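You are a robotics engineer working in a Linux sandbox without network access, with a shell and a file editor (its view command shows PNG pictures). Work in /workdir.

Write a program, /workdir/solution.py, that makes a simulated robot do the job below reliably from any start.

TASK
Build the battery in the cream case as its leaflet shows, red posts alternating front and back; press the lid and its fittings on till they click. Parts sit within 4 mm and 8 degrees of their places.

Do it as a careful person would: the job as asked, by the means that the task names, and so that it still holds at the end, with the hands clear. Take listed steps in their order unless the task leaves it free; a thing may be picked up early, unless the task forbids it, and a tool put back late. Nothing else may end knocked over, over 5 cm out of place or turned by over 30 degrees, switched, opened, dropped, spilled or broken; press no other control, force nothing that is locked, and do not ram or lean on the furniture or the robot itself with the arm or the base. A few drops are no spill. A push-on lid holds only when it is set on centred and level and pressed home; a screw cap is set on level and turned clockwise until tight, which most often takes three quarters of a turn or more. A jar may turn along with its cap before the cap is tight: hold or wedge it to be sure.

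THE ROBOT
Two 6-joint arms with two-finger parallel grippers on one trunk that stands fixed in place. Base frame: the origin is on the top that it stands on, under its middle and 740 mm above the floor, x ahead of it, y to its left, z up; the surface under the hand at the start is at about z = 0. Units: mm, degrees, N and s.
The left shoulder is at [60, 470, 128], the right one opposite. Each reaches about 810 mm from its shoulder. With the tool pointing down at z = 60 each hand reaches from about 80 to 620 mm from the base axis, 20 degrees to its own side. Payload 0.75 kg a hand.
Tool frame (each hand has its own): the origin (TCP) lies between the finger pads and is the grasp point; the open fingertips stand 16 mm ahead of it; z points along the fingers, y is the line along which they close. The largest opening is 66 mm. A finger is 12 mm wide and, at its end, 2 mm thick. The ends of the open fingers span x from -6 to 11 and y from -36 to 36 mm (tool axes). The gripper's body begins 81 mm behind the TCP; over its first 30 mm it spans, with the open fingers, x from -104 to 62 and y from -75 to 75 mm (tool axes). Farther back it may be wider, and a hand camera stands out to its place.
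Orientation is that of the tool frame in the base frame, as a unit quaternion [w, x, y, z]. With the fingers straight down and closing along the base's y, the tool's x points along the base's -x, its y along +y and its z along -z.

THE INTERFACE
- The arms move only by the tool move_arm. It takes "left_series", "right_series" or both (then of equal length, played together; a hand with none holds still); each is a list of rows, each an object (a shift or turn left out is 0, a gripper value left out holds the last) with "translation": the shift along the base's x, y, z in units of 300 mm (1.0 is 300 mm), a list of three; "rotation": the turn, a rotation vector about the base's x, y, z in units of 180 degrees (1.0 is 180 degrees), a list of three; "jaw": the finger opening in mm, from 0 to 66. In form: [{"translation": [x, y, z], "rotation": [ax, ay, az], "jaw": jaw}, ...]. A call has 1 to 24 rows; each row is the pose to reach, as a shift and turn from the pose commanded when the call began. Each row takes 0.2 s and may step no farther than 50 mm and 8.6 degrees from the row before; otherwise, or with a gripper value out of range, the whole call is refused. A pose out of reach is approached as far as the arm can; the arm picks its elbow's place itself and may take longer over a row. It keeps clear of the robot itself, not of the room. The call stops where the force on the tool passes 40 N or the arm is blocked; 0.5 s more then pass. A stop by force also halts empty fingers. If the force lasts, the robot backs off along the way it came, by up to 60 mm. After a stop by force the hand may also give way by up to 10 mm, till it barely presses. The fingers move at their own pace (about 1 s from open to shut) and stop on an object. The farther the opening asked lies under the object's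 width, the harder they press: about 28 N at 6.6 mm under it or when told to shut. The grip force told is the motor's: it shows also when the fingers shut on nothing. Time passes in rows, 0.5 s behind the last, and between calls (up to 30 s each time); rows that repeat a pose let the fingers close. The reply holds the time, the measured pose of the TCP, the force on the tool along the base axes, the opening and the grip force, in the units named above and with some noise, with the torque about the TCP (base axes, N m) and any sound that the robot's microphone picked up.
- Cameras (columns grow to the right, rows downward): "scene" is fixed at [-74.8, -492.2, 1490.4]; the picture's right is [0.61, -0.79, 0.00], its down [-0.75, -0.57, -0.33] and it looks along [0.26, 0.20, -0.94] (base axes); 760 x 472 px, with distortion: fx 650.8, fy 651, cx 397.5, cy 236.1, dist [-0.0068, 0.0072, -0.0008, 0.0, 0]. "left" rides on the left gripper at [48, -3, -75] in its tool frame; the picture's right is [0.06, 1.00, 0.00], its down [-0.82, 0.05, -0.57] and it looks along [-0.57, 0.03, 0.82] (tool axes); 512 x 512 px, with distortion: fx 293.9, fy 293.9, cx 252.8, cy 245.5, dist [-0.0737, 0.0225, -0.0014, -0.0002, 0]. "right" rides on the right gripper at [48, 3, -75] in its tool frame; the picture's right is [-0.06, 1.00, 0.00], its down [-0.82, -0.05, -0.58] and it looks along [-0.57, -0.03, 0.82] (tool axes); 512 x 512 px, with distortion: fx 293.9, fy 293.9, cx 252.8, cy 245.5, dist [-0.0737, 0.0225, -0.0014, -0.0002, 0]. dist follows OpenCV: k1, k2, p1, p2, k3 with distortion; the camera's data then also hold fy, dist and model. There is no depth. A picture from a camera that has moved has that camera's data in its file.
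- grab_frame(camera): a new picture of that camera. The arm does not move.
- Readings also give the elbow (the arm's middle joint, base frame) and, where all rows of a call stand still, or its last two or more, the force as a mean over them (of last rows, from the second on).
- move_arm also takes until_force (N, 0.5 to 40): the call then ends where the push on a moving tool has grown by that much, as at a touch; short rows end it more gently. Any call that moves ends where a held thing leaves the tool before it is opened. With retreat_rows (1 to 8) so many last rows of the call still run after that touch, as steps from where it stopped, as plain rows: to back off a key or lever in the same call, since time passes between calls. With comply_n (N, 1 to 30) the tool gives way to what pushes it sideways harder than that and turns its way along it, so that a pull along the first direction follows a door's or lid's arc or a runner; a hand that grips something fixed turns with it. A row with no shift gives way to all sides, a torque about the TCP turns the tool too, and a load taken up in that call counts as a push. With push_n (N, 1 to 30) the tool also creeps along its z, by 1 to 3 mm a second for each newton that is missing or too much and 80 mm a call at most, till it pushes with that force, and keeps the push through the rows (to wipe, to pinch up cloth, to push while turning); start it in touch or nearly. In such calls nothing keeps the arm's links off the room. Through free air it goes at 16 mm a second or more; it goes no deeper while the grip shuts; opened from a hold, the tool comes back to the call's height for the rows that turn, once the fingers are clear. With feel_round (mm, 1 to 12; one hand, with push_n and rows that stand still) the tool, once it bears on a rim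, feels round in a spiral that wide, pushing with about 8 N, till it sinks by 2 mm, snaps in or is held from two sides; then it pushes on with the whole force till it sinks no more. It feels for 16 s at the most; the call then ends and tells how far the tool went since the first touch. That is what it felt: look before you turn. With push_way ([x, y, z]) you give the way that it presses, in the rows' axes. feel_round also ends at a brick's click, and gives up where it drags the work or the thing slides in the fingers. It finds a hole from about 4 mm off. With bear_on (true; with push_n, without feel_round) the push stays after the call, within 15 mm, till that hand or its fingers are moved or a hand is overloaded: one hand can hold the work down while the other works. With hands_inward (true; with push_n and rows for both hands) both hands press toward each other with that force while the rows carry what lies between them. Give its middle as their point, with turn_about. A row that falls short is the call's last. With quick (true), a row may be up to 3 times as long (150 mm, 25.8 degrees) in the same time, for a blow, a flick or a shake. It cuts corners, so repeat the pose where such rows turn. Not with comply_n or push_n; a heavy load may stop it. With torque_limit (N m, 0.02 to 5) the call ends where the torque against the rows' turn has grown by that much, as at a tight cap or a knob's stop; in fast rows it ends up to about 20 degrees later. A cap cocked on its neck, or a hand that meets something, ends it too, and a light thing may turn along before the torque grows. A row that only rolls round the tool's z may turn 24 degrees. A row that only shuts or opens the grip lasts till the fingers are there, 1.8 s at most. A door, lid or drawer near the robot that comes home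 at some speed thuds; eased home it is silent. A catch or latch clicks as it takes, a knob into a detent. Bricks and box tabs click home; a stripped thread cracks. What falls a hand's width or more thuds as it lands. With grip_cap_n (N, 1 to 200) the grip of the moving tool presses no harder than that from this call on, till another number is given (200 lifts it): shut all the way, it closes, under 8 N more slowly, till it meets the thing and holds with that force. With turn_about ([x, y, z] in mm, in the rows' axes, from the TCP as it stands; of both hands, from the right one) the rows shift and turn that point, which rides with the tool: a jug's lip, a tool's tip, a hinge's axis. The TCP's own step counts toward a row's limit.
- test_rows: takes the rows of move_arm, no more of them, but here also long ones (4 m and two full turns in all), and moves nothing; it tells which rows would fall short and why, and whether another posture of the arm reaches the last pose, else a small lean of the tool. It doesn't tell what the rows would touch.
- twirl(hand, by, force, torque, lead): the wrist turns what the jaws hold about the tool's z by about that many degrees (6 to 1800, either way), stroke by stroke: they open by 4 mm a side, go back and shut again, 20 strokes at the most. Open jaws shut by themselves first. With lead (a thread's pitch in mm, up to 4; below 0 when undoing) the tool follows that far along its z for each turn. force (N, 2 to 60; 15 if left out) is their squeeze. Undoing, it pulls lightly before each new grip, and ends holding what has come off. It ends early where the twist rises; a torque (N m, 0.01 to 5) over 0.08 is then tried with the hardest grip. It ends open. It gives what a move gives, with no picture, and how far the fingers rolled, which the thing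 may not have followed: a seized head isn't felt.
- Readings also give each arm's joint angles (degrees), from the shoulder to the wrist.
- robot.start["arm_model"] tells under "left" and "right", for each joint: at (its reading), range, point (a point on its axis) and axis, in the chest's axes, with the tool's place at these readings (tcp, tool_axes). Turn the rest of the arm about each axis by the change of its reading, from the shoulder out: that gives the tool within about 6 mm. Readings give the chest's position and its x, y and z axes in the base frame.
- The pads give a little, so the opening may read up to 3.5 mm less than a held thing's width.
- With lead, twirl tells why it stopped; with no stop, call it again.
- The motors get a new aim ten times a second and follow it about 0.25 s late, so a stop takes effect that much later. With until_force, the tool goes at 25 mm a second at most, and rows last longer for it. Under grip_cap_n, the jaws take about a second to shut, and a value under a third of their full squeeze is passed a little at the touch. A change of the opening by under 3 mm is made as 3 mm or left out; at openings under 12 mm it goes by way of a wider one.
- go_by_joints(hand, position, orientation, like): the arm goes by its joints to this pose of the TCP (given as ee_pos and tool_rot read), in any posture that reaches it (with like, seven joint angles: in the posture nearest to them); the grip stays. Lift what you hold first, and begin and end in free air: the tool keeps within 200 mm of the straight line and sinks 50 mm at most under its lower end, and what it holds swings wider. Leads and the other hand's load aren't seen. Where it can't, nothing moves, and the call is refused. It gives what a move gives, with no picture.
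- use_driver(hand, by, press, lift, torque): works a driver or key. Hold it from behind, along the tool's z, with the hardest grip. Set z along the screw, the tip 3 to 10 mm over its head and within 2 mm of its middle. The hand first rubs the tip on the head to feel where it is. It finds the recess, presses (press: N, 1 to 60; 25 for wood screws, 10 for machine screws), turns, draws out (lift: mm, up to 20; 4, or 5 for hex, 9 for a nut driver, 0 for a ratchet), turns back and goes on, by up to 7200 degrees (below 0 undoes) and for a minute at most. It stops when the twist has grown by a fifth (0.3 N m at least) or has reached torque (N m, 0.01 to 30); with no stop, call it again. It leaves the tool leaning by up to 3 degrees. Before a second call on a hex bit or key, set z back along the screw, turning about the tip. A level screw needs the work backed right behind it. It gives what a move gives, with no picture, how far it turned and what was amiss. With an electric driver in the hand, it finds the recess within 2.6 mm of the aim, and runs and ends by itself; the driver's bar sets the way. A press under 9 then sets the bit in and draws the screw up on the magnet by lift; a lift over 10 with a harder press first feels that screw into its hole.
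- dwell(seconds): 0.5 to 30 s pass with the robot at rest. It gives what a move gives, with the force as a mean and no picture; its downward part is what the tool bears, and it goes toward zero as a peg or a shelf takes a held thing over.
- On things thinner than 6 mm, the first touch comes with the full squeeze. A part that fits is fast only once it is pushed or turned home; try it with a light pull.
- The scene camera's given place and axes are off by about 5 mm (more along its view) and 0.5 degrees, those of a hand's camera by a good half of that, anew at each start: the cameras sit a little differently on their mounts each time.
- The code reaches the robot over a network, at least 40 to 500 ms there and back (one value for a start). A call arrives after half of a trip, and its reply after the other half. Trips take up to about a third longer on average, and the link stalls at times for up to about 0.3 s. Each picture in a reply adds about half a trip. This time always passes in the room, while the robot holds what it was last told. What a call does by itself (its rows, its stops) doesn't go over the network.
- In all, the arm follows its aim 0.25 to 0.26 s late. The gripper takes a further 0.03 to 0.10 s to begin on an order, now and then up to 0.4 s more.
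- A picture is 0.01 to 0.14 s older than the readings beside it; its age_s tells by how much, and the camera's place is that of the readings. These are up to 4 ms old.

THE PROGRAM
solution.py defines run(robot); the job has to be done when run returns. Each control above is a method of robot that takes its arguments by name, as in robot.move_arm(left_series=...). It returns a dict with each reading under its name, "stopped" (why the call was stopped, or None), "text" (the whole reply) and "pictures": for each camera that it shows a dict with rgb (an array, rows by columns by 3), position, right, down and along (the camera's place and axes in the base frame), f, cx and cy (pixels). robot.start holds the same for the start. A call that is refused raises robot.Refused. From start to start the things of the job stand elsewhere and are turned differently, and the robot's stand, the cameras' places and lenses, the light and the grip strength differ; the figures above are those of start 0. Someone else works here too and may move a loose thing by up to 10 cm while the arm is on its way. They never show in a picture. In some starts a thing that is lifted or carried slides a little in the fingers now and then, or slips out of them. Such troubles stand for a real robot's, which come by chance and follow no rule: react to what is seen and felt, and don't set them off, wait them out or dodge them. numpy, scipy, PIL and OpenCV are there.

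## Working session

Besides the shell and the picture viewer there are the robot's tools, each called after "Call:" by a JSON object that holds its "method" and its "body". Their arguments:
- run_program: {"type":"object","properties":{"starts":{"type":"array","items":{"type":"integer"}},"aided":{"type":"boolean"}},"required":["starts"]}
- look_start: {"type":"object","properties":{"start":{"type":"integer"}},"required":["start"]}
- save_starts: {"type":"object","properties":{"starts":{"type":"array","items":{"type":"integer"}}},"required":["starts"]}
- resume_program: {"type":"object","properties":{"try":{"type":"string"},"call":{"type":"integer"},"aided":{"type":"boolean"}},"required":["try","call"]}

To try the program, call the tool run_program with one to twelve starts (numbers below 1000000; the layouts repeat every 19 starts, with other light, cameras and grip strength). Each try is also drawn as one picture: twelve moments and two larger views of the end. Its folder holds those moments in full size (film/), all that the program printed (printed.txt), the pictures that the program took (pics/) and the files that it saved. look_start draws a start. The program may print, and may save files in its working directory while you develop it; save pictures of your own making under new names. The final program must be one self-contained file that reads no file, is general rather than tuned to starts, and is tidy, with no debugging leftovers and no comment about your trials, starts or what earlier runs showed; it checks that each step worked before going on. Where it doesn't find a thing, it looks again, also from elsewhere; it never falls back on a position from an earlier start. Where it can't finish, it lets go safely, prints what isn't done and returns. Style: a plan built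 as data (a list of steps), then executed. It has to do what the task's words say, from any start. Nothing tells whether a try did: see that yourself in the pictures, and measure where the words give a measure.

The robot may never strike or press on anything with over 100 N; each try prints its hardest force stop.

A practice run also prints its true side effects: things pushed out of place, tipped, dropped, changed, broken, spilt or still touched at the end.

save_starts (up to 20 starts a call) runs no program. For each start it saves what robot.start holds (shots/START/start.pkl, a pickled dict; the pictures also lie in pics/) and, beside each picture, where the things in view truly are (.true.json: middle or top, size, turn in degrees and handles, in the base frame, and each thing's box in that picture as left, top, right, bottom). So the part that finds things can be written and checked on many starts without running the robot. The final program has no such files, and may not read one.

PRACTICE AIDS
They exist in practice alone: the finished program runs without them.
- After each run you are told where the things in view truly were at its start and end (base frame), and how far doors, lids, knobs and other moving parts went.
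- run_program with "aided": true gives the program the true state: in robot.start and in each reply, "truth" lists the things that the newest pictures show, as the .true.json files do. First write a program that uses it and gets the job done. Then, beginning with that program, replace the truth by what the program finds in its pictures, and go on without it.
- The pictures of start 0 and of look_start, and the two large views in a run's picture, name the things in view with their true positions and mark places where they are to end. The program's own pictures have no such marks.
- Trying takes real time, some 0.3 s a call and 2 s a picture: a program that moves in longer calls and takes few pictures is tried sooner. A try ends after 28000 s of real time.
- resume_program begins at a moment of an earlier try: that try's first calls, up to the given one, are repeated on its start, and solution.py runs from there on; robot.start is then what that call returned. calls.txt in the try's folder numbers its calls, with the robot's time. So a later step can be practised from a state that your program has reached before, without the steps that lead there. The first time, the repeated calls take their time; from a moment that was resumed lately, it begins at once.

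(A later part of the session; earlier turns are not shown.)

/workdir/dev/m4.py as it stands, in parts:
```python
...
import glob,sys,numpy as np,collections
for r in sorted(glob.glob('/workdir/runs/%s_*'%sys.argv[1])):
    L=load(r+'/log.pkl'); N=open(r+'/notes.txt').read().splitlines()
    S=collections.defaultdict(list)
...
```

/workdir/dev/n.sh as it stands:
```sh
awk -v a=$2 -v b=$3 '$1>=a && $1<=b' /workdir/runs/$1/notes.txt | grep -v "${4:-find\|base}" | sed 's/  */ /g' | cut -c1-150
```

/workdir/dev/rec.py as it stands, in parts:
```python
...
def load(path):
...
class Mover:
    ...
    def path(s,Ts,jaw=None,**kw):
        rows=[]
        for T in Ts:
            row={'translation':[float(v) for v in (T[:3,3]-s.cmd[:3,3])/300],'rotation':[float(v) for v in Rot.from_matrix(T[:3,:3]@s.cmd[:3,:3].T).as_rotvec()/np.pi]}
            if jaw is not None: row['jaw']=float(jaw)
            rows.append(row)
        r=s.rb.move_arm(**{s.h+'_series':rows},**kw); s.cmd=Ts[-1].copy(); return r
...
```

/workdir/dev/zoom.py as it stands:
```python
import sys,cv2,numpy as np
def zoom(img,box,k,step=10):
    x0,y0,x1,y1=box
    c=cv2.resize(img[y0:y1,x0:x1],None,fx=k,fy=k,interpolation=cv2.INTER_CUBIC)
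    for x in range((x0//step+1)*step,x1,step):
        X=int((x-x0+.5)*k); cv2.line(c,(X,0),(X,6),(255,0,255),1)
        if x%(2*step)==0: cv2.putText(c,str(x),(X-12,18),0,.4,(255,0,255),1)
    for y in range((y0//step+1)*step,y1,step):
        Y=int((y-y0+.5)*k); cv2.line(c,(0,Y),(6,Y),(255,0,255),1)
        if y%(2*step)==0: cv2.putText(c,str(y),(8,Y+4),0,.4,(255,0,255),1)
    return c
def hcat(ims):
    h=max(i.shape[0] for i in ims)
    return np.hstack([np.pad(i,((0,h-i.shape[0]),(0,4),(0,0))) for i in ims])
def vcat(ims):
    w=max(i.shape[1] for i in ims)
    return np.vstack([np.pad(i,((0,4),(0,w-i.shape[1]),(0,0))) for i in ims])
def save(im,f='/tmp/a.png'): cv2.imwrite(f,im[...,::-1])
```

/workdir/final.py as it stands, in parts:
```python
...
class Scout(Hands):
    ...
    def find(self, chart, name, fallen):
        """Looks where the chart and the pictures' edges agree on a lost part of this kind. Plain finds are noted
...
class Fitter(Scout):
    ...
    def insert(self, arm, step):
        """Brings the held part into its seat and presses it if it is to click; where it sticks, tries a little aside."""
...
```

Call:
{"method": "run_program", "body": {"starts": [118,101,108,110,106,102,100,103,104,105], "aided": true}}

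```text
start 118: the program ran to its end; ended at 1454 s after 1029 calls; force stops 0; side effects: none; picture: runs/045_start118/film.png
truly, at the start (base frame, mm): empty battery case middle [241.0, -109.0, 46.0], turned 93.0 degrees; plate pack middle [240.0, 232.0, 52.0], turned -95.0 degrees; plate pack middle [180.0, 176.0, 56.0], turned 114.0 degrees; plate pack middle [464.0, 109.0, 52.0], turned -5.0 degrees; plate pack middle [509.0, 209.0, 52.0], turned 59.0 degrees; plate pack middle [154.0, 29.0, 52.0], turned -44.0 degrees; plate pack middle [371.0, 60.0, 60.0], turned -90.0 degrees; cell link middle [125.0, -64.0, 5.0], turned 79.0 degrees; cell link middle [87.0, -160.0, 5.0], turned 63.0 degrees; cell link middle [393.0, -543.0, 5.0], turned 119.0 degrees; cell link middle [333.0, -497.0, 5.0], turned -27.0 degrees; cell link middle [64.0, -345.0, 5.0], turned 42.0 degrees; terminal pillar middle [185.0, -369.0, 20.0], turned -127.0 degrees; terminal pillar middle [116.0, -360.0, 20.0], turned 177.0 degrees; blue battery lid middle [393.0, -108.0, 20.0], turned -63.0 degrees; yellow vent strip middle [318.0, -258.0, 10.0], turned 175.0 degrees
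truly, at the end (base frame, mm): empty battery case middle [242.0, -107.0, 46.0], turned 93.0 degrees; plate pack middle [241.0, -93.0, 57.0], turned -86.0 degrees; plate pack middle [239.0, -65.0, 57.0], turned 93.0 degrees; plate pack middle [239.0, -36.0, 57.0], turned -87.0 degrees; plate pack middle [243.0, -121.0, 57.0], turned 93.0 degrees; cell link middle [266.0, -133.0, 98.0], turned 93.0 degrees; blue battery lid middle [242.0, -107.0, 108.0], turned 93.0 degrees; yellow vent strip middle [236.0, -149.0, 129.0], turned 94.0 degrees; yellow vent strip middle [231.0, -66.0, 129.0], turned -87.0 degrees; green charge eye middle [268.0, -92.0, 127.0], turned 41.0 degrees; red post cap middle [268.0, -176.0, 127.0], turned -150.0 degrees; black post cap middle [260.0, -36.0, 127.0], turned 73.0 degrees; refilled battery middle [298.0, 480.0, 58.0], turned -90.0 degrees; red terminal boot middle [343.0, 350.0, 15.0], turned -90.0 degrees; brass thumb nut middle [284.0, 350.0, 6.0], turned -90.0 degrees; terminal spacer middle [230.0, 350.0, 5.0], turned -90.0 degrees
The battery is built.

start 101: the program ran to its end; ended at 1100 s after 892 calls; force stops 0; side effects: none; picture: runs/045_start101/film.png
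truly, at the start (base frame, mm): empty battery case middle [262.0, -135.0, 46.0], turned -92.0 degrees; plate pack middle [459.0, 145.0, 52.0], turned 10.0 degrees; plate pack middle [167.0, 89.0, 52.0], turned -35.0 degrees; plate pack middle [140.0, -181.0, 52.0], turned -164.0 degrees; plate pack middle [161.0, 242.0, 52.0], turned 59.0 degrees; plate pack middle [480.0, 51.0, 52.0], turned -162.0 degrees; plate pack middle [241.0, 13.0, 52.0], turned 97.0 degrees; cell link middle [385.0, -261.0, 5.0], turned 160.0 degrees; cell link middle [352.0, -324.0, 5.0], turned 16.0 degrees; cell link middle [58.0, -191.0, 5.0], turned -30.0 degrees; cell link middle [170.0, 7.0, 5.0], turned -100.0 degrees; cell link middle [206.0, -532.0, 5.0], turned -11.0 degrees; terminal pillar middle [228.0, -285.0, 20.0], turned 47.0 degrees; terminal pillar middle [185.0, -471.0, 20.0], turned -9.0 degrees; blue battery lid middle [460.0, -119.0, 20.0], turned -93.0 degrees; yellow vent strip middle [142.0, -60.0, 10.0], turned -21.0 degrees
truly, at the end (base frame, mm): empty battery case middle [263.0, -132.0, 46.0], turned -93.0 degrees; plate pack middle [263.0, -145.0, 57.0], turned 87.0 degrees; plate pack middle [266.0, -89.0, 57.0], turned 87.0 degrees; plate pack middle [267.0, -62.0, 57.0], turned -93.0 degrees; plate pack middle [260.0, -201.0, 57.0], turned 87.0 degrees; plate pack middle [261.0, -173.0, 57.0], turned -93.0 degrees; plate pack middle [264.0, -117.0, 57.0], turned -93.0 degrees; cell link middle [283.0, -187.0, 98.0], turned 87.0 degrees; blue battery lid middle [263.0, -132.0, 108.0], turned -93.0 degrees; yellow vent strip middle [270.0, -174.0, 129.0], turned -92.0 degrees; yellow vent strip middle [274.0, -90.0, 129.0], turned -92.0 degrees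; green charge eye middle [236.0, -144.0, 127.0], turned -51.0 degrees; red post cap middle [244.0, -61.0, 127.0], turned -123.0 degrees; black post cap middle [238.0, -201.0, 127.0], turned -94.0 degrees; refilled battery middle [298.0, 480.0, 58.0], turned -90.0 degrees; red terminal boot middle [343.0, 350.0, 15.0], turned -90.0 degrees
The battery is built.

start 108: the program ran to its end; ended at 1402 s after 922 calls; force stops 0; side effects: none; picture: runs/045_start108/film.png
truly, at the start (base frame, mm): empty battery case middle [285.0, -188.0, 46.0], turned -101.0 degrees; plate pack middle [124.0, -203.0, 52.0], turned -13.0 degrees; plate pack middle [134.0, -97.0, 52.0], turned -127.0 degrees; plate pack middle [468.0, -64.0, 52.0], turned 59.0 degrees; plate pack middle [434.0, 160.0, 52.0], turned 140.0 degrees; plate pack middle [139.0, 61.0, 52.0], turned -23.0 degrees; plate pack middle [371.0, -40.0, 60.0], turned -90.0 degrees; cell link middle [191.0, -226.0, 5.0], turned 91.0 degrees; cell link middle [549.0, -480.0, 5.0], turned 140.0 degrees; cell link middle [280.0, -406.0, 5.0], turned 104.0 degrees; cell link middle [42.0, -348.0, 5.0], turned 160.0 degrees; cell link middle [376.0, -375.0, 5.0], turned 132.0 degrees; terminal pillar middle [288.0, -545.0, 20.0], turned 107.0 degrees; blue battery lid middle [426.0, -236.0, 20.0], turned -102.0 degrees; yellow vent strip middle [186.0, -358.0, 10.0], turned -179.0 degrees; yellow vent strip middle [206.0, -516.0, 10.0], turned -81.0 degrees
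truly, at the end (base frame, mm): empty battery case middle [287.0, -186.0, 46.0], turned -101.0 degrees; plate pack middle [273.0, -256.0, 57.0], turned 79.0 degrees; blue battery lid middle [287.0, -186.0, 108.0], turned -101.0 degrees; yellow vent strip middle [303.0, -147.0, 129.0], turned -101.0 degrees; yellow vent strip middle [287.0, -229.0, 129.0], turned 79.0 degrees; green charge eye middle [258.0, -195.0, 127.0], turned -25.0 degrees; red post cap middle [278.0, -113.0, 127.0], turned -65.0 degrees; black post cap middle [252.0, -251.0, 127.0], turned -88.0 degrees; refilled battery middle [298.0, 380.0, 58.0], turned -90.0 degrees; red terminal boot middle [343.0, 250.0, 15.0], turned -90.0 degrees; brass thumb nut middle [284.0, 250.0, 6.0], turned -90.0 degrees; long valve cover middle [398.0, 530.0, 7.0], turned -90.0 degrees; terminal spacer middle [230.0, 250.0, 5.0], turned -90.0 degrees; leaflet middle [582.0, 380.0, 133.0], turned -90.0 degrees; black terminal boot middle [343.0, 194.0, 15.0], turned -90.0 degrees; white vent filter middle [403.0, 222.0, 9.0], turned -90.0 degrees
The battery is built.

start 110: the program ran to its end; ended at 1251 s after 940 calls; force stops 0; side effects: none; picture: runs/045_start110/film.png
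truly, at the start (base frame, mm): empty battery case middle [289.0, -246.0, 46.0], turned -90.0 degrees; plate pack middle [265.0, 84.0, 60.0], turned -90.0 degrees; plate pack middle [477.0, -39.0, 52.0], turned -21.0 degrees; plate pack middle [557.0, 89.0, 52.0], turned 112.0 degrees; plate pack middle [129.0, -51.0, 52.0], turned -140.0 degrees; plate pack middle [371.0, 22.0, 60.0], turned -90.0 degrees; plate pack middle [304.0, 192.0, 29.0], turned -130.0 degrees; cell link middle [383.0, -472.0, 5.0], turned -91.0 degrees; cell link middle [195.0, -298.0, 5.0], turned 20.0 degrees; cell link middle [218.0, -416.0, 5.0], turned 75.0 degrees; cell link middle [164.0, -191.0, 5.0], turned 154.0 degrees; terminal pillar middle [320.0, -101.0, 20.0], turned 21.0 degrees; terminal pillar middle [63.0, -313.0, 20.0], turned -134.0 degrees; blue battery lid middle [465.0, -263.0, 20.0], turned -89.0 degrees; yellow vent strip middle [471.0, -602.0, 10.0], turned 61.0 degrees; yellow vent strip middle [382.0, -211.0, 10.0], turned 74.0 degrees
truly, at the end (base frame, mm): empty battery case middle [289.0, -245.0, 46.0], turned -91.0 degrees; plate pack middle [287.0, -315.0, 57.0], turned 90.0 degrees; plate pack middle [289.0, -175.0, 57.0], turned -91.0 degrees; cell link middle [311.0, -190.0, 98.0], turned 89.0 degrees; cell link middle [312.0, -245.0, 98.0], turned -91.0 degrees; terminal pillar middle [267.0, -174.0, 113.0], turned -104.0 degrees; blue battery lid middle [289.0, -245.0, 108.0], turned -91.0 degrees; yellow vent strip middle [298.0, -203.0, 129.0], turned 90.0 degrees; yellow vent strip middle [297.0, -287.0, 129.0], turned -91.0 degrees; green charge eye middle [263.0, -259.0, 127.0], turned -49.0 degrees; red post cap middle [268.0, -175.0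, 127.0], turned 131.0 degrees; black post cap middle [266.0, -315.0, 127.0], turned -124.0 degrees; refilled battery middle [298.0, 380.0, 58.0], turned -90.0 degrees; long valve cover middle [398.0, 530.0, 7.0], turned -90.0 degrees; black terminal boot middle [353.0, 224.0, 15.0], turned -79.0 degrees; terminal spacer middle [230.0, 250.0, 5.0], turned -90.0 degrees
The battery is built.

start 106: the program ran to its end; ended at 1295 s after 884 calls; force stops 0; side effects: none; picture: runs/045_start106/film.png
truly, at the start (base frame, mm): empty battery case middle [295.0, -135.0, 46.0], turned 112.0 degrees; plate pack middle [192.0, -53.0, 52.0], turned 4.0 degrees; plate pack middle [214.0, 287.0, 19.0], turned 81.0 degrees; plate pack middle [91.0, 47.0, 56.0], turned 108.0 degrees; plate pack middle [457.0, 24.0, 52.0], turned 107.0 degrees; plate pack middle [229.0, 128.0, 60.0], turned 91.0 degrees; plate pack middle [436.0, 140.0, 52.0], turned 41.0 degrees; cell link middle [416.0, -429.0, 5.0], turned -104.0 degrees; cell link middle [361.0, -363.0, 5.0], turned 179.0 degrees; cell link middle [284.0, -413.0, 5.0], turned 127.0 degrees; cell link middle [230.0, -406.0, 5.0], turned -91.0 degrees; cell link middle [532.0, -311.0, 5.0], turned 18.0 degrees; terminal pillar middle [346.0, -313.0, 20.0], turned -180.0 degrees; terminal pillar middle [141.0, -273.0, 20.0], turned -116.0 degrees; blue battery lid middle [440.0, -106.0, 20.0], turned -89.0 degrees; yellow vent strip middle [231.0, -321.0, 10.0], turned -42.0 degrees
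truly, at the end (base frame, mm): empty battery case middle [296.0, -134.0, 46.0], turned 112.0 degrees; plate pack middle [270.0, -68.0, 57.0], turned -68.0 degrees; plate pack middle [281.0, -95.0, 57.0], turned 112.0 degrees; plate pack middle [292.0, -121.0, 57.0], turned -68.0 degrees; blue battery lid middle [296.0, -134.0, 108.0], turned 112.0 degrees; yellow vent strip middle [304.0, -176.0, 129.0], turned -68.0 degrees; yellow vent strip middle [272.0, -98.0, 129.0], turned -68.0 degrees; green charge eye middle [315.0, -111.0, 127.0], turned 41.0 degrees; red post cap middle [343.0, -190.0, 127.0], turned 9.0 degrees; black post cap middle [290.0, -61.0, 127.0], turned 87.0 degrees; refilled battery middle [298.0, 480.0, 58.0], turned -90.0 degrees; red terminal boot middle [343.0, 350.0, 15.0], turned -90.0 degrees; brass thumb nut middle [284.0, 350.0, 6.0], turned -90.0 degrees; black terminal boot middle [343.0, 294.0, 15.0], turned -90.0 degrees; terminal spacer middle [230.0, 350.0, 5.0], turned -90.0 degrees; brass thumb nut middle [284.0, 294.0, 6.0], turned -90.0 degrees
The battery is built.

start 102: the program ran to its end; ended at 1352 s after 902 calls; force stops 0; side effects: none; picture: runs/045_start102/film.png
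truly, at the start (base frame, mm): empty battery case middle [273.0, -110.0, 46.0], turned -90.0 degrees; plate pack middle [140.0, -15.0, 52.0], turned 67.0 degrees; plate pack middle [98.0, 78.0, 52.0], turned -103.0 degrees; plate pack middle [188.0, -236.0, 52.0], turned -109.0 degrees; plate pack middle [458.0, 180.0, 52.0], turned 26.0 degrees; plate pack middle [123.0, 247.0, 52.0], turned 125.0 degrees; plate pack middle [355.0, -112.0, 52.0], turned 175.0 degrees; cell link middle [25.0, -336.0, 5.0], turned 40.0 degrees; cell link middle [133.0, -81.0, 5.0], turned -150.0 degrees; cell link middle [487.0, -331.0, 5.0], turned 123.0 degrees; cell link middle [397.0, -424.0, 5.0], turned 168.0 degrees; cell link middle [345.0, -371.0, 5.0], turned -133.0 degrees; terminal pillar middle [305.0, -438.0, 20.0], turned -120.0 degrees; terminal pillar middle [293.0, -280.0, 20.0], turned -165.0 degrees; blue battery lid middle [447.0, -106.0, 20.0], turned -89.0 degrees; yellow vent strip middle [189.0, -120.0, 10.0], turned 101.0 degrees
truly, at the end (base frame, mm): empty battery case middle [273.0, -111.0, 46.0], turned -89.0 degrees; plate pack middle [272.0, -96.0, 57.0], turned -89.0 degrees; plate pack middle [273.0, -68.0, 57.0], turned 91.0 degrees; plate pack middle [271.0, -40.0, 57.0], turned -89.0 degrees; plate pack middle [273.0, -181.0, 57.0], turned 91.0 degrees; plate pack middle [273.0, -126.0, 57.0], turned 91.0 degrees; cell link middle [296.0, -167.0, 98.0], turned -89.0 degrees; blue battery lid middle [273.0, -111.0, 108.0], turned -89.0 degrees; yellow vent strip middle [281.0, -69.0, 129.0], turned 90.0 degrees; yellow vent strip middle [282.0, -153.0, 129.0], turned 90.0 degrees; green charge eye middle [247.0, -126.0, 127.0], turned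 32.0 degrees; red post cap middle [250.0, -41.0, 127.0], turned 147.0 degrees; black post cap middle [251.0, -181.0, 127.0], turned -119.0 degrees; refilled battery middle [298.0, 480.0, 58.0], turned -90.0 degrees; red terminal boot middle [343.0, 350.0, 15.0], turned -90.0 degrees; brass thumb nut middle [284.0, 350.0, 6.0], turned -90.0 degrees
The battery is built.

start 100: the program ran to its end; ended at 1061 s after 886 calls; force stops 0; side effects: none; picture: runs/045_start100/film.png
truly, at the start (base frame, mm): empty battery case middle [211.0, -153.0, 46.0], turned 172.0 degrees; plate pack middle [178.0, 197.0, 56.0], turned 92.0 degrees; plate pack middle [265.0, 122.0, 60.0], turned -90.0 degrees; plate pack middle [481.0, 125.0, 52.0], turned 150.0 degrees; plate pack middle [165.0, 119.0, 52.0], turned -152.0 degrees; plate pack middle [90.0, -47.0, 52.0], turned 4.0 degrees; plate pack middle [283.0, -24.0, 52.0], turned -159.0 degrees; cell link middle [418.0, -360.0, 5.0], turned 108.0 degrees; cell link middle [292.0, -323.0, 5.0], turned -134.0 degrees; cell link middle [121.0, -301.0, 5.0], turned 47.0 degrees; cell link middle [202.0, -302.0, 5.0], turned -174.0 degrees; cell link middle [181.0, -363.0, 5.0], turned 75.0 degrees; terminal pillar middle [362.0, -350.0, 20.0], turned 138.0 degrees; terminal pillar middle [415.0, -275.0, 20.0], turned 83.0 degrees; blue battery lid middle [382.0, -99.0, 20.0], turned -93.0 degrees; yellow vent strip middle [480.0, -258.0, 10.0], turned -89.0 degrees
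truly, at the end (base frame, mm): empty battery case middle [210.0, -152.0, 46.0], turned 171.0 degrees; plate pack middle [197.0, -150.0, 57.0], turned -9.0 degrees; plate pack middle [251.0, -158.0, 57.0], turned -9.0 degrees; plate pack middle [142.0, -140.0, 57.0], turned -9.0 degrees; plate pack middle [169.0, -145.0, 57.0], turned 171.0 degrees; plate pack middle [279.0, -162.0, 57.0], turned 171.0 degrees; plate pack middle [223.0, -153.0, 57.0], turned 171.0 degrees; blue battery lid middle [210.0, -152.0, 108.0], turned 171.0 degrees; yellow vent strip middle [167.0, -154.0, 129.0], turned 171.0 degrees; yellow vent strip middle [250.0, -167.0, 129.0], turned -9.0 degrees; green charge eye middle [200.0, -124.0, 127.0], turned -176.0 degrees; red post cap middle [283.0, -141.0, 127.0], turned -145.0 degrees; black post cap middle [144.0, -119.0, 127.0], turned -55.0 degrees; refilled battery middle [298.0, 480.0, 58.0], turned -90.0 degrees; red terminal boot middle [343.0, 350.0, 15.0], turned -90.0 degrees; brass thumb nut middle [284.0, 350.0, 6.0], turned -90.0 degrees
The battery is built.

start 103: the program ran to its end; ended at 1358 s after 1040 calls; force stops 0; side effects: none; picture: runs/045_start103/film.png
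truly, at the start (base frame, mm): empty battery case middle [276.0, -132.0, 46.0], turned -92.0 degrees; plate pack middle [136.0, 219.0, 52.0], turned -20.0 degrees; plate pack middle [494.0, 175.0, 52.0], turned -24.0 degrees; plate pack middle [101.0, -78.0, 52.0], turned 19.0 degrees; plate pack middle [371.0, 184.0, 60.0], turned -90.0 degrees; plate pack middle [481.0, 80.0, 52.0], turned 170.0 degrees; plate pack middle [371.0, 60.0, 60.0], turned -90.0 degrees; cell link middle [381.0, -231.0, 5.0], turned 177.0 degrees; cell link middle [371.0, -402.0, 5.0], turned 113.0 degrees; cell link middle [489.0, -362.0, 5.0], turned -26.0 degrees; cell link middle [289.0, -481.0, 5.0], turned -88.0 degrees; cell link middle [189.0, -57.0, 5.0], turned -41.0 degrees; terminal pillar middle [110.0, -160.0, 20.0], turned -180.0 degrees; terminal pillar middle [242.0, 3.0, 20.0], turned -21.0 degrees; blue battery lid middle [456.0, -85.0, 20.0], turned -92.0 degrees; yellow vent strip middle [22.0, -269.0, 10.0], turned -159.0 degrees
truly, at the end (base frame, mm): empty battery case middle [277.0, -130.0, 46.0], turned -92.0 degrees; plate pack middle [277.0, -144.0, 57.0], turned 88.0 degrees; terminal pillar middle [254.0, -199.0, 113.0], turned 141.0 degrees; blue battery lid middle [277.0, -131.0, 109.0], turned -92.0 degrees; yellow vent strip middle [287.0, -89.0, 130.0], turned 88.0 degrees; yellow vent strip middle [284.0, -173.0, 130.0], turned -92.0 degrees; green charge eye middle [250.0, -144.0, 128.0], turned 17.0 degrees; red post cap middle [257.0, -60.0, 128.0], turned 45.0 degrees; black post cap middle [252.0, -200.0, 128.0], turned -29.0 degrees; refilled battery middle [298.0, 480.0, 58.0], turned -90.0 degrees; red terminal boot middle [343.0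, 350.0, 15.0], turned -90.0 degrees; brass thumb nut middle [284.0, 294.0, 6.0], turned -90.0 degrees; terminal spacer middle [230.0, 294.0, 5.0], turned -90.0 degrees; leaflet middle [582.0, 480.0, 133.0], turned -90.0 degrees; long valve cover middle [398.0, 630.0, 7.0], turned -90.0 degrees; leaflet middle [634.0, -194.0, 133.0], turned -90.0 degrees
The battery is built.

start 104: the program ran to its end; ended at 1297 s after 993 calls; force stops 0; side effects: none; picture: runs/045_start104/film.png
truly, at the start (base frame, mm): empty battery case middle [273.0, -110.0, 46.0], turned -90.0 degrees; plate pack middle [106.0, 186.0, 52.0], turned -139.0 degrees; plate pack middle [181.0, 112.0, 56.0], turned 102.0 degrees; plate pack middle [232.0, 242.0, 52.0], turned -80.0 degrees; plate pack middle [396.0, 249.0, 56.0], turned -179.0 degrees; plate pack middle [453.0, 170.0, 52.0], turned -174.0 degrees; plate pack middle [175.0, -56.0, 52.0], turned -47.0 degrees; cell link middle [371.0, -309.0, 5.0], turned -118.0 degrees; cell link middle [259.0, -420.0, 5.0], turned -89.0 degrees; cell link middle [449.0, -393.0, 5.0], turned 8.0 degrees; cell link middle [175.0, -405.0, 5.0], turned 32.0 degrees; cell link middle [231.0, -516.0, 5.0], turned 41.0 degrees; terminal pillar middle [449.0, -327.0, 20.0], turned 87.0 degrees; terminal pillar middle [200.0, -351.0, 20.0], turned 155.0 degrees; blue battery lid middle [411.0, -115.0, 20.0], turned 85.0 degrees; yellow vent strip middle [283.0, -267.0, 10.0], turned -136.0 degrees
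truly, at the end (base frame, mm): empty battery case middle [273.0, -110.0, 46.0], turned -90.0 degrees; plate pack middle [273.0, -179.0, 57.0], turned 90.0 degrees; plate pack middle [272.0, -95.0, 57.0], turned -90.0 degrees; plate pack middle [274.0, -151.0, 57.0], turned -89.0 degrees; plate pack middle [273.0, -67.0, 57.0], turned 90.0 degrees; plate pack middle [274.0, -123.0, 57.0], turned 91.0 degrees; plate pack middle [272.0, -40.0, 57.0], turned -90.0 degrees; cell link middle [295.0, -165.0, 98.0], turned 91.0 degrees; cell link middle [251.0, -138.0, 98.0], turned 91.0 degrees; cell link middle [251.0, -81.0, 98.0], turned 90.0 degrees; cell link middle [295.0, -53.0, 98.0], turned -88.0 degrees; cell link middle [295.0, -109.0, 98.0], turned -90.0 degrees; terminal pillar middle [251.0, -179.0, 113.0], turned 140.0 degrees; terminal pillar middle [249.0, -40.0, 113.0], turned -24.0 degrees; blue battery lid middle [273.0, -110.0, 108.0], turned -90.0 degrees; yellow vent strip middle [282.0, -152.0, 129.0], turned 90.0 degrees
The battery is built.

start 105: the program ran to its end; ended at 985 s after 864 calls; force stops 0; side effects: none; picture: runs/045_start105/film.png
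truly, at the start (base frame, mm): empty battery case middle [273.0, -110.0, 46.0], turned -90.0 degrees; plate pack middle [164.0, 249.0, 52.0], turned -96.0 degrees; plate pack middle [113.0, 180.0, 52.0], turned -159.0 degrees; plate pack middle [118.0, -257.0, 52.0], turned 111.0 degrees; plate pack middle [423.0, 256.0, 52.0], turned 107.0 degrees; plate pack middle [168.0, -53.0, 52.0], turned -93.0 degrees; plate pack middle [520.0, 169.0, 52.0], turned -108.0 degrees; cell link middle [213.0, -239.0, 5.0], turned -17.0 degrees; cell link middle [336.0, -402.0, 5.0], turned -152.0 degrees; cell link middle [475.0, -392.0, 5.0], turned 168.0 degrees; cell link middle [251.0, -301.0, 5.0], turned -158.0 degrees; terminal pillar middle [403.0, -384.0, 20.0], turned 82.0 degrees; terminal pillar middle [155.0, -195.0, 20.0], turned -65.0 degrees; blue battery lid middle [439.0, -96.0, 20.0], turned -92.0 degrees; yellow vent strip middle [431.0, -290.0, 10.0], turned 87.0 degrees; yellow vent strip middle [226.0, -406.0, 10.0], turned 50.0 degrees
truly, at the end (base frame, mm): empty battery case middle [274.0, -109.0, 46.0], turned -90.0 degrees; plate pack middle [274.0, -123.0, 57.0], turned 90.0 degrees; plate pack middle [274.0, -151.0, 57.0], turned -90.0 degrees; plate pack middle [273.0, -39.0, 57.0], turned -90.0 degrees; plate pack middle [274.0, -179.0, 57.0], turned 90.0 degrees; plate pack middle [274.0, -95.0, 57.0], turned -89.0 degrees; plate pack middle [273.0, -67.0, 57.0], turned 91.0 degrees; cell link middle [296.0, -109.0, 98.0], turned 91.0 degrees; cell link middle [297.0, -165.0, 98.0], turned -89.0 degrees; cell link middle [252.0, -81.0, 98.0], turned -90.0 degrees; cell link middle [294.0, -53.0, 98.0], turned -89.0 degrees; terminal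 pillar middle [252.0, -179.0, 113.0], turned -40.0 degrees; terminal pillar middle [251.0, -39.0, 113.0], turned 53.0 degrees; blue battery lid middle [274.0, -109.0, 108.0], turned -90.0 degrees; yellow vent strip middle [283.0, -151.0, 129.0], turned -89.0 degrees; yellow vent strip middle [282.0, -67.0, 129.0], turned 90.0 degrees
The battery is built.
```

```bash
cd /workdir/dev; python3 m4.py 045 | cut -c1-200 | head -70; cat > o4.py <<'E'
from lab import *
for run,name in (('045_start110','black terminal boot'),('045_start103','blue battery lid'),('045_start104','blue battery lid')):
    L=load('/workdir/runs/'+run+'/log.pkl'); last=None
    for i,(n,k,r) in enumerate(L):
        for t in r.get('truth') or []:
            if t['name']==name:
                m=np.array(t.get('middle'))
                if last is None or np.abs(m-last).max()>(0.25 if m[2]>100 and i>600 and m[2]<111 else 3 if 'boot' in name else 150): print(run,i,m,t.get('turn')); last=m
    print([ (i,r['text'][r['text'].find('ound'):][:40]) for i,(n,k,r) in enumerate(L) if 'snap' in r.get('text','')])
E
python3 o4.py 2>&1 | tail -30
```

```text
== 045_start100 73 cpu {'snap': 6} relays 4 push 0 sunk 19 lowered 20
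== 045_start101 72 cpu {'snap': 6} relays 4 push 1 sunk 20 lowered 20
    440  559 TROUBLE link from cell 1 to 2 the link is not where it was
== 045_start102 73 cpu {'snap': 6} relays 6 push 0 sunk 20 lowered 19
== 045_start103 184 cpu {'snap': 6} relays 8 push 0 sunk 21 lowered 21
    263  352 TROUBLE pack in cell 5 the pack slipped out of the fingers
    681  879 TROUBLE pillar on cell 6 the pillar slipped out of the fingers
   stop 262 in row 7 (right hand): the held thing left the tool; the commanded  [128, -11, 246] [80, 20, 0, 59, 3, 98, 51]
   stop 680 in row 7 (right hand): the held thing left the tool; the commanded  [224, -12, 162] [77, 29, 0, 62, -16, 93, -73]
   stop 704 in row 11 (right hand): the arm was blocked (upper arm on something [207, -310, 226] [13, -55, 0, 144, 43, 64, -51]
== 045_start104 94 cpu {'snap': 6} relays 6 push 0 sunk 22 lowered 19
    216  305 TROUBLE pack in cell 5 the pack slipped out of the fingers
    555  758 TROUBLE link from cell 5 to 6 the link is not where it was
   stop 215 in row 7 (left hand): the held thing left the tool; the commanded p [118, 193, 198] [79, -12, 0, 109, -2, 86, 29]
== 045_start105 53 cpu {'snap': 6} relays 4 push 0 sunk 22 lowered 21
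== 045_start106 84 cpu {'snap': 6} relays 5 push 0 sunk 21 lowered 19
== 045_start108 74 cpu {'snap': 6} relays 5 push 0 sunk 20 lowered 21
    384  588 TROUBLE link from cell 3 to 4 the link slipped out of the fingers
    528  805 TROUBLE link from cell 4 to 5 the link slipped out of the fingers
   stop 383 in row 8 (right hand): the held thing left the tool; the commanded  [376, -374, 179] [19, -4, 0, 104, -3, 80, -115]
   stop 527 in row 7 (right hand): the held thing left the tool; the commanded  [199, -229, 129] [69, -14, 0, 126, -13, 66, 70]
== 045_start110 86 cpu {'snap': 6} relays 5 push 1 sunk 19 lowered 19
== 045_start118 82 cpu {'snap': 6} relays 9 push 1 sunk 22 lowered 20
[(725, 'p'), (758, 'p'), (797, 'p'), (861, 'p'), (892, 'p'), (931, 'p')]
045_start103 0 None None
Traceback (most recent call last):
  File "/workdir/dev/o4.py", line 8, in <module>
    if last is None or np.abs(m-last).max()>(0.25 if m[2]>100 and i>600 and m[2]<111 else 3 if 'boot' in name else 150): print(run,i,m,t.get('turn')); last=m
                              ~^~~~~
TypeError: unsupported operand type(s) for -: 'NoneType' and 'NoneType'
```

```bash
cd /workdir/dev; cat > o4.py <<'E'
from lab import *
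L=load('/workdir/runs/045_start103/log.pkl'); print([t for t in L[0][2]['truth'] if 'lid' in t['name']])
for run,name in (('045_start103','blue battery lid'),('045_start104','blue battery lid')):
    L=load('/workdir/runs/'+run+'/log.pkl'); last=None
    for i,(n,k,r) in enumerate(L):
        for t in r.get('truth') or []:
            if t['name']==name:
                m=np.array([v for k,v in t.items() if 'middle' in k or 'centre' in k][0])
                if last is None or np.abs(m-last)[2]>(0.25 if m[2]>100 and i>600 and m[2]<111 else 150): print(run,i,m); last=m
E
python3 o4.py 2>&1 | tail -30; ./n.sh 045_start103 680 730 | cut -c1-150;  python3 - <<'E'
import sys; sys.path.insert(0,'/workdir/dev')
from lab import *
L=load('/workdir/runs/045_start103/log.pkl')
for i in range(700,708): print(i,L[i][0],L[i][2].get('stopped'),L[i][2].get('right_joint angles'),L[i][2].get('right_elbow'))
E
```

```text
[{'name': 'blue battery lid', 'centre': [456.0, -85.0, 20.0], 'size': [178.0, 89.0, 39.0], 'yaw': -92.0, 'tilt': 0, 'foot_top_z': [0.0, 39.0]}]
045_start103 0 [456. -85.  20.]
045_start103 847 [ 433. -104.  182.]
045_start103 876 [ 276. -131.  108.]
045_start103 877 [ 277. -131.  109.]
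045_start104 0 [ 411. -115.   20.]
045_start104 775 [ 396. -130.  187.]
045_start104 792 [ 273. -110.  109.]
045_start104 796 [ 273. -110.  108.]
 681 879 TROUBLE pillar on cell 6 the pillar slipped out of the fingers
 683 881 anchor jump [ 0.39 -0.1 -0.61 -0.02 0.01 0.15] 881.4
 704 914 travel 8.108009921492794 0.0]
 705 915 anchor jump [ 0.74 -0.28 0.31 0.08 0.18 0.04] 915.3
 713 925 relay pillar [173.45 -3.32 7.88 75.3 65.52 -74.97] left 15 70 [166.68 66. 7.5 23.51 87.75 -23.51]
 718 968 otherwise pillar 0.41 76 0.46 86 90
 718 968 confirm pillar 0.41 76 0.42 76 [-0.02 3.21 2.13 0.01 0.04 -0. ]
 720 970 otherwise pillar 0.36 150 0.4 176 91
 720 970 confirm pillar 0.36 150 0.36 74 [-0.01 0.1 0.24 0.42 0. -0. ]
 728 977 otherwise pillar 0.37 75 0.32 44 90
 728 977 confirm pillar 0.37 75 0.39 74 [-0.12 -3.11 -1.06 -0.08 0.32 0. ]
700 move_arm None [107.6, -4.6, 0.0, 118.4, -51.0, 83.0, 116.7] [49.0, -436.8, 432.1]
701 grab_frame None None None
702 move_arm None [13.8, -14.6, 0.0, 97.6, 2.8, 95.9, 110.1] [41.9, -474.0, 432.8]
703 move_arm None [13.7, -14.7, 0.0, 97.3, 2.9, 96.3, -37.1] [41.9, -474.0, 432.8]
704 move_arm stopped in row 11 (right hand): the arm was blocked (upper arm on something outside); the commanded pose is now the measured one [13.1, -55.1, 0.0, 143.9, 43.3, 63.6, -50.7] [-146.0, -518.0, 348.9]
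705 go_by_joints None [13.1, -55.0, 0.0, 144.0, 43.2, 63.6, -50.7] [-146.0, -518.0, 348.9]
706 move_arm None [26.1, -15.0, 0.0, 119.7, 44.4, 65.5, -84.3] [42.0, -479.0, 433.0]
707 grab_frame None None None
```

```bash
cd /workdir/dev; cat parts/p3_arm.py
```

```text
# ---------------------------------------------------------------- moving an arm

LIGHT = np.array([1, 0, 0, 1, 1, 1], bool)  # the joints that bear little weight
SHAKE = np.radians([.6, -.6, .5, -.5, .4, -.4, .3, -.3, .2, -.2, 0])


class Trouble(Exception):
    """A step did not go as meant."""


class Arm:
    """One arm, moved between true poses. Its aim leads the joints by their sag and their friction."""

    def __init__(self, robot, hand):
        self.robot, self.hand = robot, hand
        self.model = Calibration(hand, robot.start)
        self.trim, self.shaken = np.zeros(6), np.zeros(6, bool)
        self.load, self.squeeze = 0., 200
        self.wall = -565
        self.clicks = 0
        self.note(robot.start)
        self.aim, self.adrift = self.q, True

    def note(self, reply):
        self.reply = reply
        self.q = backward(self.hand, read_pose(reply, self.hand))
        self.width = reply[self.hand + '_width']
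        self.listen(reply)

    def listen(self, reply):
        """Counts the catches that were heard to take, less those that let go again."""
        heard = str(reply.get('heard'))
        self.clicks += heard.count('snap') + heard.count('click') - heard.count('pop')

    @property
    def tool(self):
        return self.model.tool(self.q)

    def elbow_room(self, q):
        """How far the upper arm's corner, which swings out behind the shoulder, keeps from the wall at the right."""
        return SHOULDER[self.hand][1] + 300 * np.sin(q[1]) * np.sin(q[0]) - 45 - self.wall

    def anchor(self, T):
        """Goes to a pose by the robot's own planner, after which the commanded pose is known."""
        turn = Rotation.from_matrix(T[:3, :3]).as_quat()[[3, 0, 1, 2]]
        self.note(self.robot.go_by_joints(hand=self.hand, position=T[:3, 3].tolist(), orientation=turn.tolist()))
        self.aim, self.adrift = backward(self.hand, T), False

    def levers(self, q, point):
        """How a point that rides with the tool shifts, and how the tool turns, with each joint."""
        tool, frames = self.model.chain(q)
        axes = np.array([F[:3, k] for F, k in zip(frames, AXES)])
        return np.c_[np.cross(axes, apply(tool, point) - np.array(frames)[:6, :3, 3]), axes].T

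    def play(self, q):
        """Middle and half width of the band in which each joint comes to rest beside its aim."""
        fore = abs(np.sin(q[1] + q[2]))
        shoulder = .1 + (.58 + .34 * self.load) * abs(np.sin(q[1] + .2) + fore)
        elbow = .1 + (.36 + .4 * self.load) * fore
        roll, pitch = -self.levers(q, (0, 0, 0))[2, 3:5] / HAND_LENGTH * np.add((.45, .2), .72 * self.load)
        return (np.radians([.05, shoulder, elbow, roll - .03, pitch - .08, 0]) + self.trim,
                np.radians([.14, .12 + .55 * shoulder, .15 + .42 * elbow, .17, .22, .25]))

    def rows(self, aims):
        origin = forward(self.hand, self.aim)
        return [{'translation': ((T[:3, 3] - origin[:3, 3]) / 300).tolist(),
                 'rotation': (Rotation.from_matrix(T[:3, :3] @ origin[:3, :3].T).as_rotvec() / np.pi).tolist()}
                for T in (forward(self.hand, aim) for aim in aims)]

    def send(self, aims, jaw=None, **options):
        """One call. False where it was stopped or fell short; after that the aim is only a guess."""
        rows = self.rows(aims)
        if jaw is not None:
            rows = [dict(row, jaw=float(np.clip(jaw, 0, 66))) for row in rows]
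        self.note(self.robot.move_arm(**{self.hand + '_series': rows}, **options))
        done = not self.reply['stopped'] and 'out of reach' not in self.reply['text']
        self.aim = aims[-1]
        if not done:
            self.aim, self.adrift = self.q - (0 if 'measured one' in self.reply['text'] else self.play(self.q)[0]), True
        return done

    def allows(self, path):
        """Whether the robot would follow these joint angles without meeting itself."""
        picks = np.unique(np.linspace(0, len(path) - 1, 24).round().astype(int))
        try:
            reply = self.robot.test_rows(**{self.hand + '_series': self.rows([path[i] for i in picks])})
        except self.robot.Refused:
            return True
        return 'would fall short' not in reply['text']

    def split(self, a, b, mm=36, degrees=7.):
        """Even steps from one set of joint angles to another, none too long for a row. An outstretched arm goes
        slowly, or its friction would be taken for a push."""
        count = 1
        while True:
            path = [a + (b - a) * i / count for i in range(count + 1)]
            poses = [forward(self.hand, q) for q in path]
            worst = np.max([np.divide(apart(A, B), (mm, degrees)) for A, B in zip(poses, poses[1:])])
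            pace = np.clip((np.degrees(min(a[2], b[2])) - 30 - 14 * self.load) / 4, 2.5 - self.load, 12)
            worst = max(worst, (np.degrees(abs(b - a)) / (12, pace * (2 - self.load), pace, 12, 12, 12)).max() / count)
            if worst <= 1:
                return path[1:]
            count = int(count * worst) + 1

    def straight(self, A, B, step=30):
        distance, angle = apart(A, B)
        count = int(max(distance / step, angle / 6)) + 1
        return [self.model.joints(between(A, B, (i + 1) / count)) for i in range(count)]

    def follow(self, path, jaw=None, free=True):
        """Runs through a list of joint angles. In free air it learns how far the joints now sag."""
        start = last = self.q
        way, aims, self.shaken = np.zeros(6), [self.aim], np.zeros(6, bool)
        for q in path:
            moves = abs(q - last) > np.radians(.15)
            way, last = np.where(moves, np.sign(q - last), way), np.where(moves, q, last)
            sag, band = self.play(q)
            aims += self.split(aims[-1], q - sag + way * band, 48, 8.3)
        for first in range(1, len(aims), 21):
            if not self.send(aims[first:first + 21], jaw):
                return False
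        if free:
            self.learn(way * ((self.q - start) * way > np.radians(.8)))
        return True

    def learn(self, way):
        if self.adrift:
            return
        sag, band = self.play(self.q)
        lag = self.q - self.aim - sag
        self.trim = self.trim + ~LIGHT * np.where(way != 0, .5 * (lag + way * band), lag - lag.clip(-band, band))

    def line(self, T, step=30, free=True):
        return self.follow(self.straight(self.tool, T, step), free=free)

    def nudge(self, turn, free=True, shake=False):
        """Turns some joints a little, their play taken up first; the others are left without strain.
        Those to shake swing about their aim, ever less, and so come to rest right on it."""
        sag, band = self.play(self.q)
        way, pull = np.sign(turn), self.aim + sag - self.q
        pull = np.where(way == 0, pull.clip(-.5 * band, .5 * band), way * np.maximum(pull * way, .9 * band))
        aim = self.q - sag + np.where(shake, 0, pull) + turn
        done = self.send(self.split(self.aim, aim, 10) + [aim + swing * shake for swing in SHAKE if np.any(shake)])
        if free and not done:
            raise Trouble('the %s hand has met something' % self.hand)
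        if free:
            self.learn(way * (np.arange(6) == 2))

    def sink(self, point, mm):
        """Lowers a point that rides with the tool by the shoulder alone."""
        self.nudge(-np.eye(6)[1] * mm / self.levers(self.q, point)[2, 1], free=False)

    def correct(self, T, point, above=0., within=1., span=30., finely=False):
        """One correction toward a pose, judged at a point that rides with the tool and a span around it. With above,
        the point is to stay that much higher, where the shoulder alone can lower it. True where none was needed.
        Elbow and forearm make no small turns well, so the wrist makes up for them."""
        self.trim = self.trim + .7 * self.shaken * (self.q - self.aim - self.play(self.q)[0])
        low = self.q.copy()
        for _ in range(3):
            tool, J = self.model.tool(low), self.levers(low, point)
            miss = np.r_[apply(T, point) - apply(tool, point), untwist(T @ inv(tool))[3:]]
            low[1] += miss[2] / J[2, 1]
        if np.linalg.norm(miss[:3]) > 30 or np.linalg.norm(miss[3:]) > .3:
            raise Trouble('the %s hand is far from where it should be' % self.hand)
        turn, shake = np.zeros(6), LIGHT & finely & (not self.shaken.any())
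        if np.linalg.norm(miss * (1, 1, 0, 0, 0, span)) > within or np.degrees(np.linalg.norm(miss[3:5])) > 1.5 or shake.any():
            used = abs(np.linalg.solve(J, miss)) >= np.radians([0, 0, .8 * np.cos(low[3]) ** 2, .5, 0, 0])
            weights = np.array([1, 1, 1, 10, 10, 100])
            turn[used] = np.linalg.lstsq(weights[:, None] * J[:, used], weights * miss, rcond=None)[0]
            matters = abs(turn) * np.linalg.norm(J.T * (1, 1, 1, 40, 40, span), axis=1) > .4 * within
            shake |= LIGHT & finely & matters
            turn[LIGHT & ~matters & ~shake] = 0
        turn[1] += low[1] - self.q[1] + above / J[2, 1]
        if abs(turn[1] * J[2, 1]) < .8 + min(.25 * above, 2):
            turn[1] = 0
        if turn.any():
            self.shaken = shake if shake.any() else self.shaken & (turn == 0)
            self.nudge(turn, shake=shake)
        return not turn.any()

    def settle(self, T, point=(0, 0, 0), within=1.2, rounds=4):
        return any(self.correct(T, point, 0, within) for _ in range(rounds))

    def press(self, point):
        """Pushes straight down ever harder, each joint by its share so that the tool does not tilt, till
        something clicks; then eases off."""
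        aim, felt, clicks = self.q - self.play(self.q)[0], 0, self.clicks
        for force in (12, 19, 25, 29, 32, 35):
            aim = aim - SOFTNESS * self.levers(self.q, point)[2] / 1000 * np.clip(force - felt, 0, 12)
            tool = self.tool #dev
            done = self.send(self.split(self.aim, aim, 8) + [aim])
            felt = self.reply[self.hand + '_wrist_force'][2]
            note('   press', force, self.reply[self.hand + '_wrist_force'], tw(inv(tool) @ self.tool), self.clicks)
            if self.clicks > clicks or not done:
                break
        self.send(self.split(self.aim, .4 * self.aim + .6 * (self.q - self.play(self.q)[0])))

    def jaws(self, width, force=200):
        self.send([self.aim] * 2, width, **({} if force == self.squeeze else {'grip_cap_n': force}))
        self.squeeze = force
        return self.width

    def look(self, margin=4):
        """A new picture of this arm's camera, with the fingers masked."""
        reply = self.robot.grab_frame(camera=self.hand)
        picture = reply['pictures'][self.hand]
        self.listen(reply)
        self.q = backward(self.hand, camera_pose(picture) @ inv(self.model.mount))
        view = View(picture, self.tool @ self.model.eye)
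        view.mask_fingers(self.model.eye, self.width, margin)
        view.q, view.hand = self.q, self.hand
        return view
```

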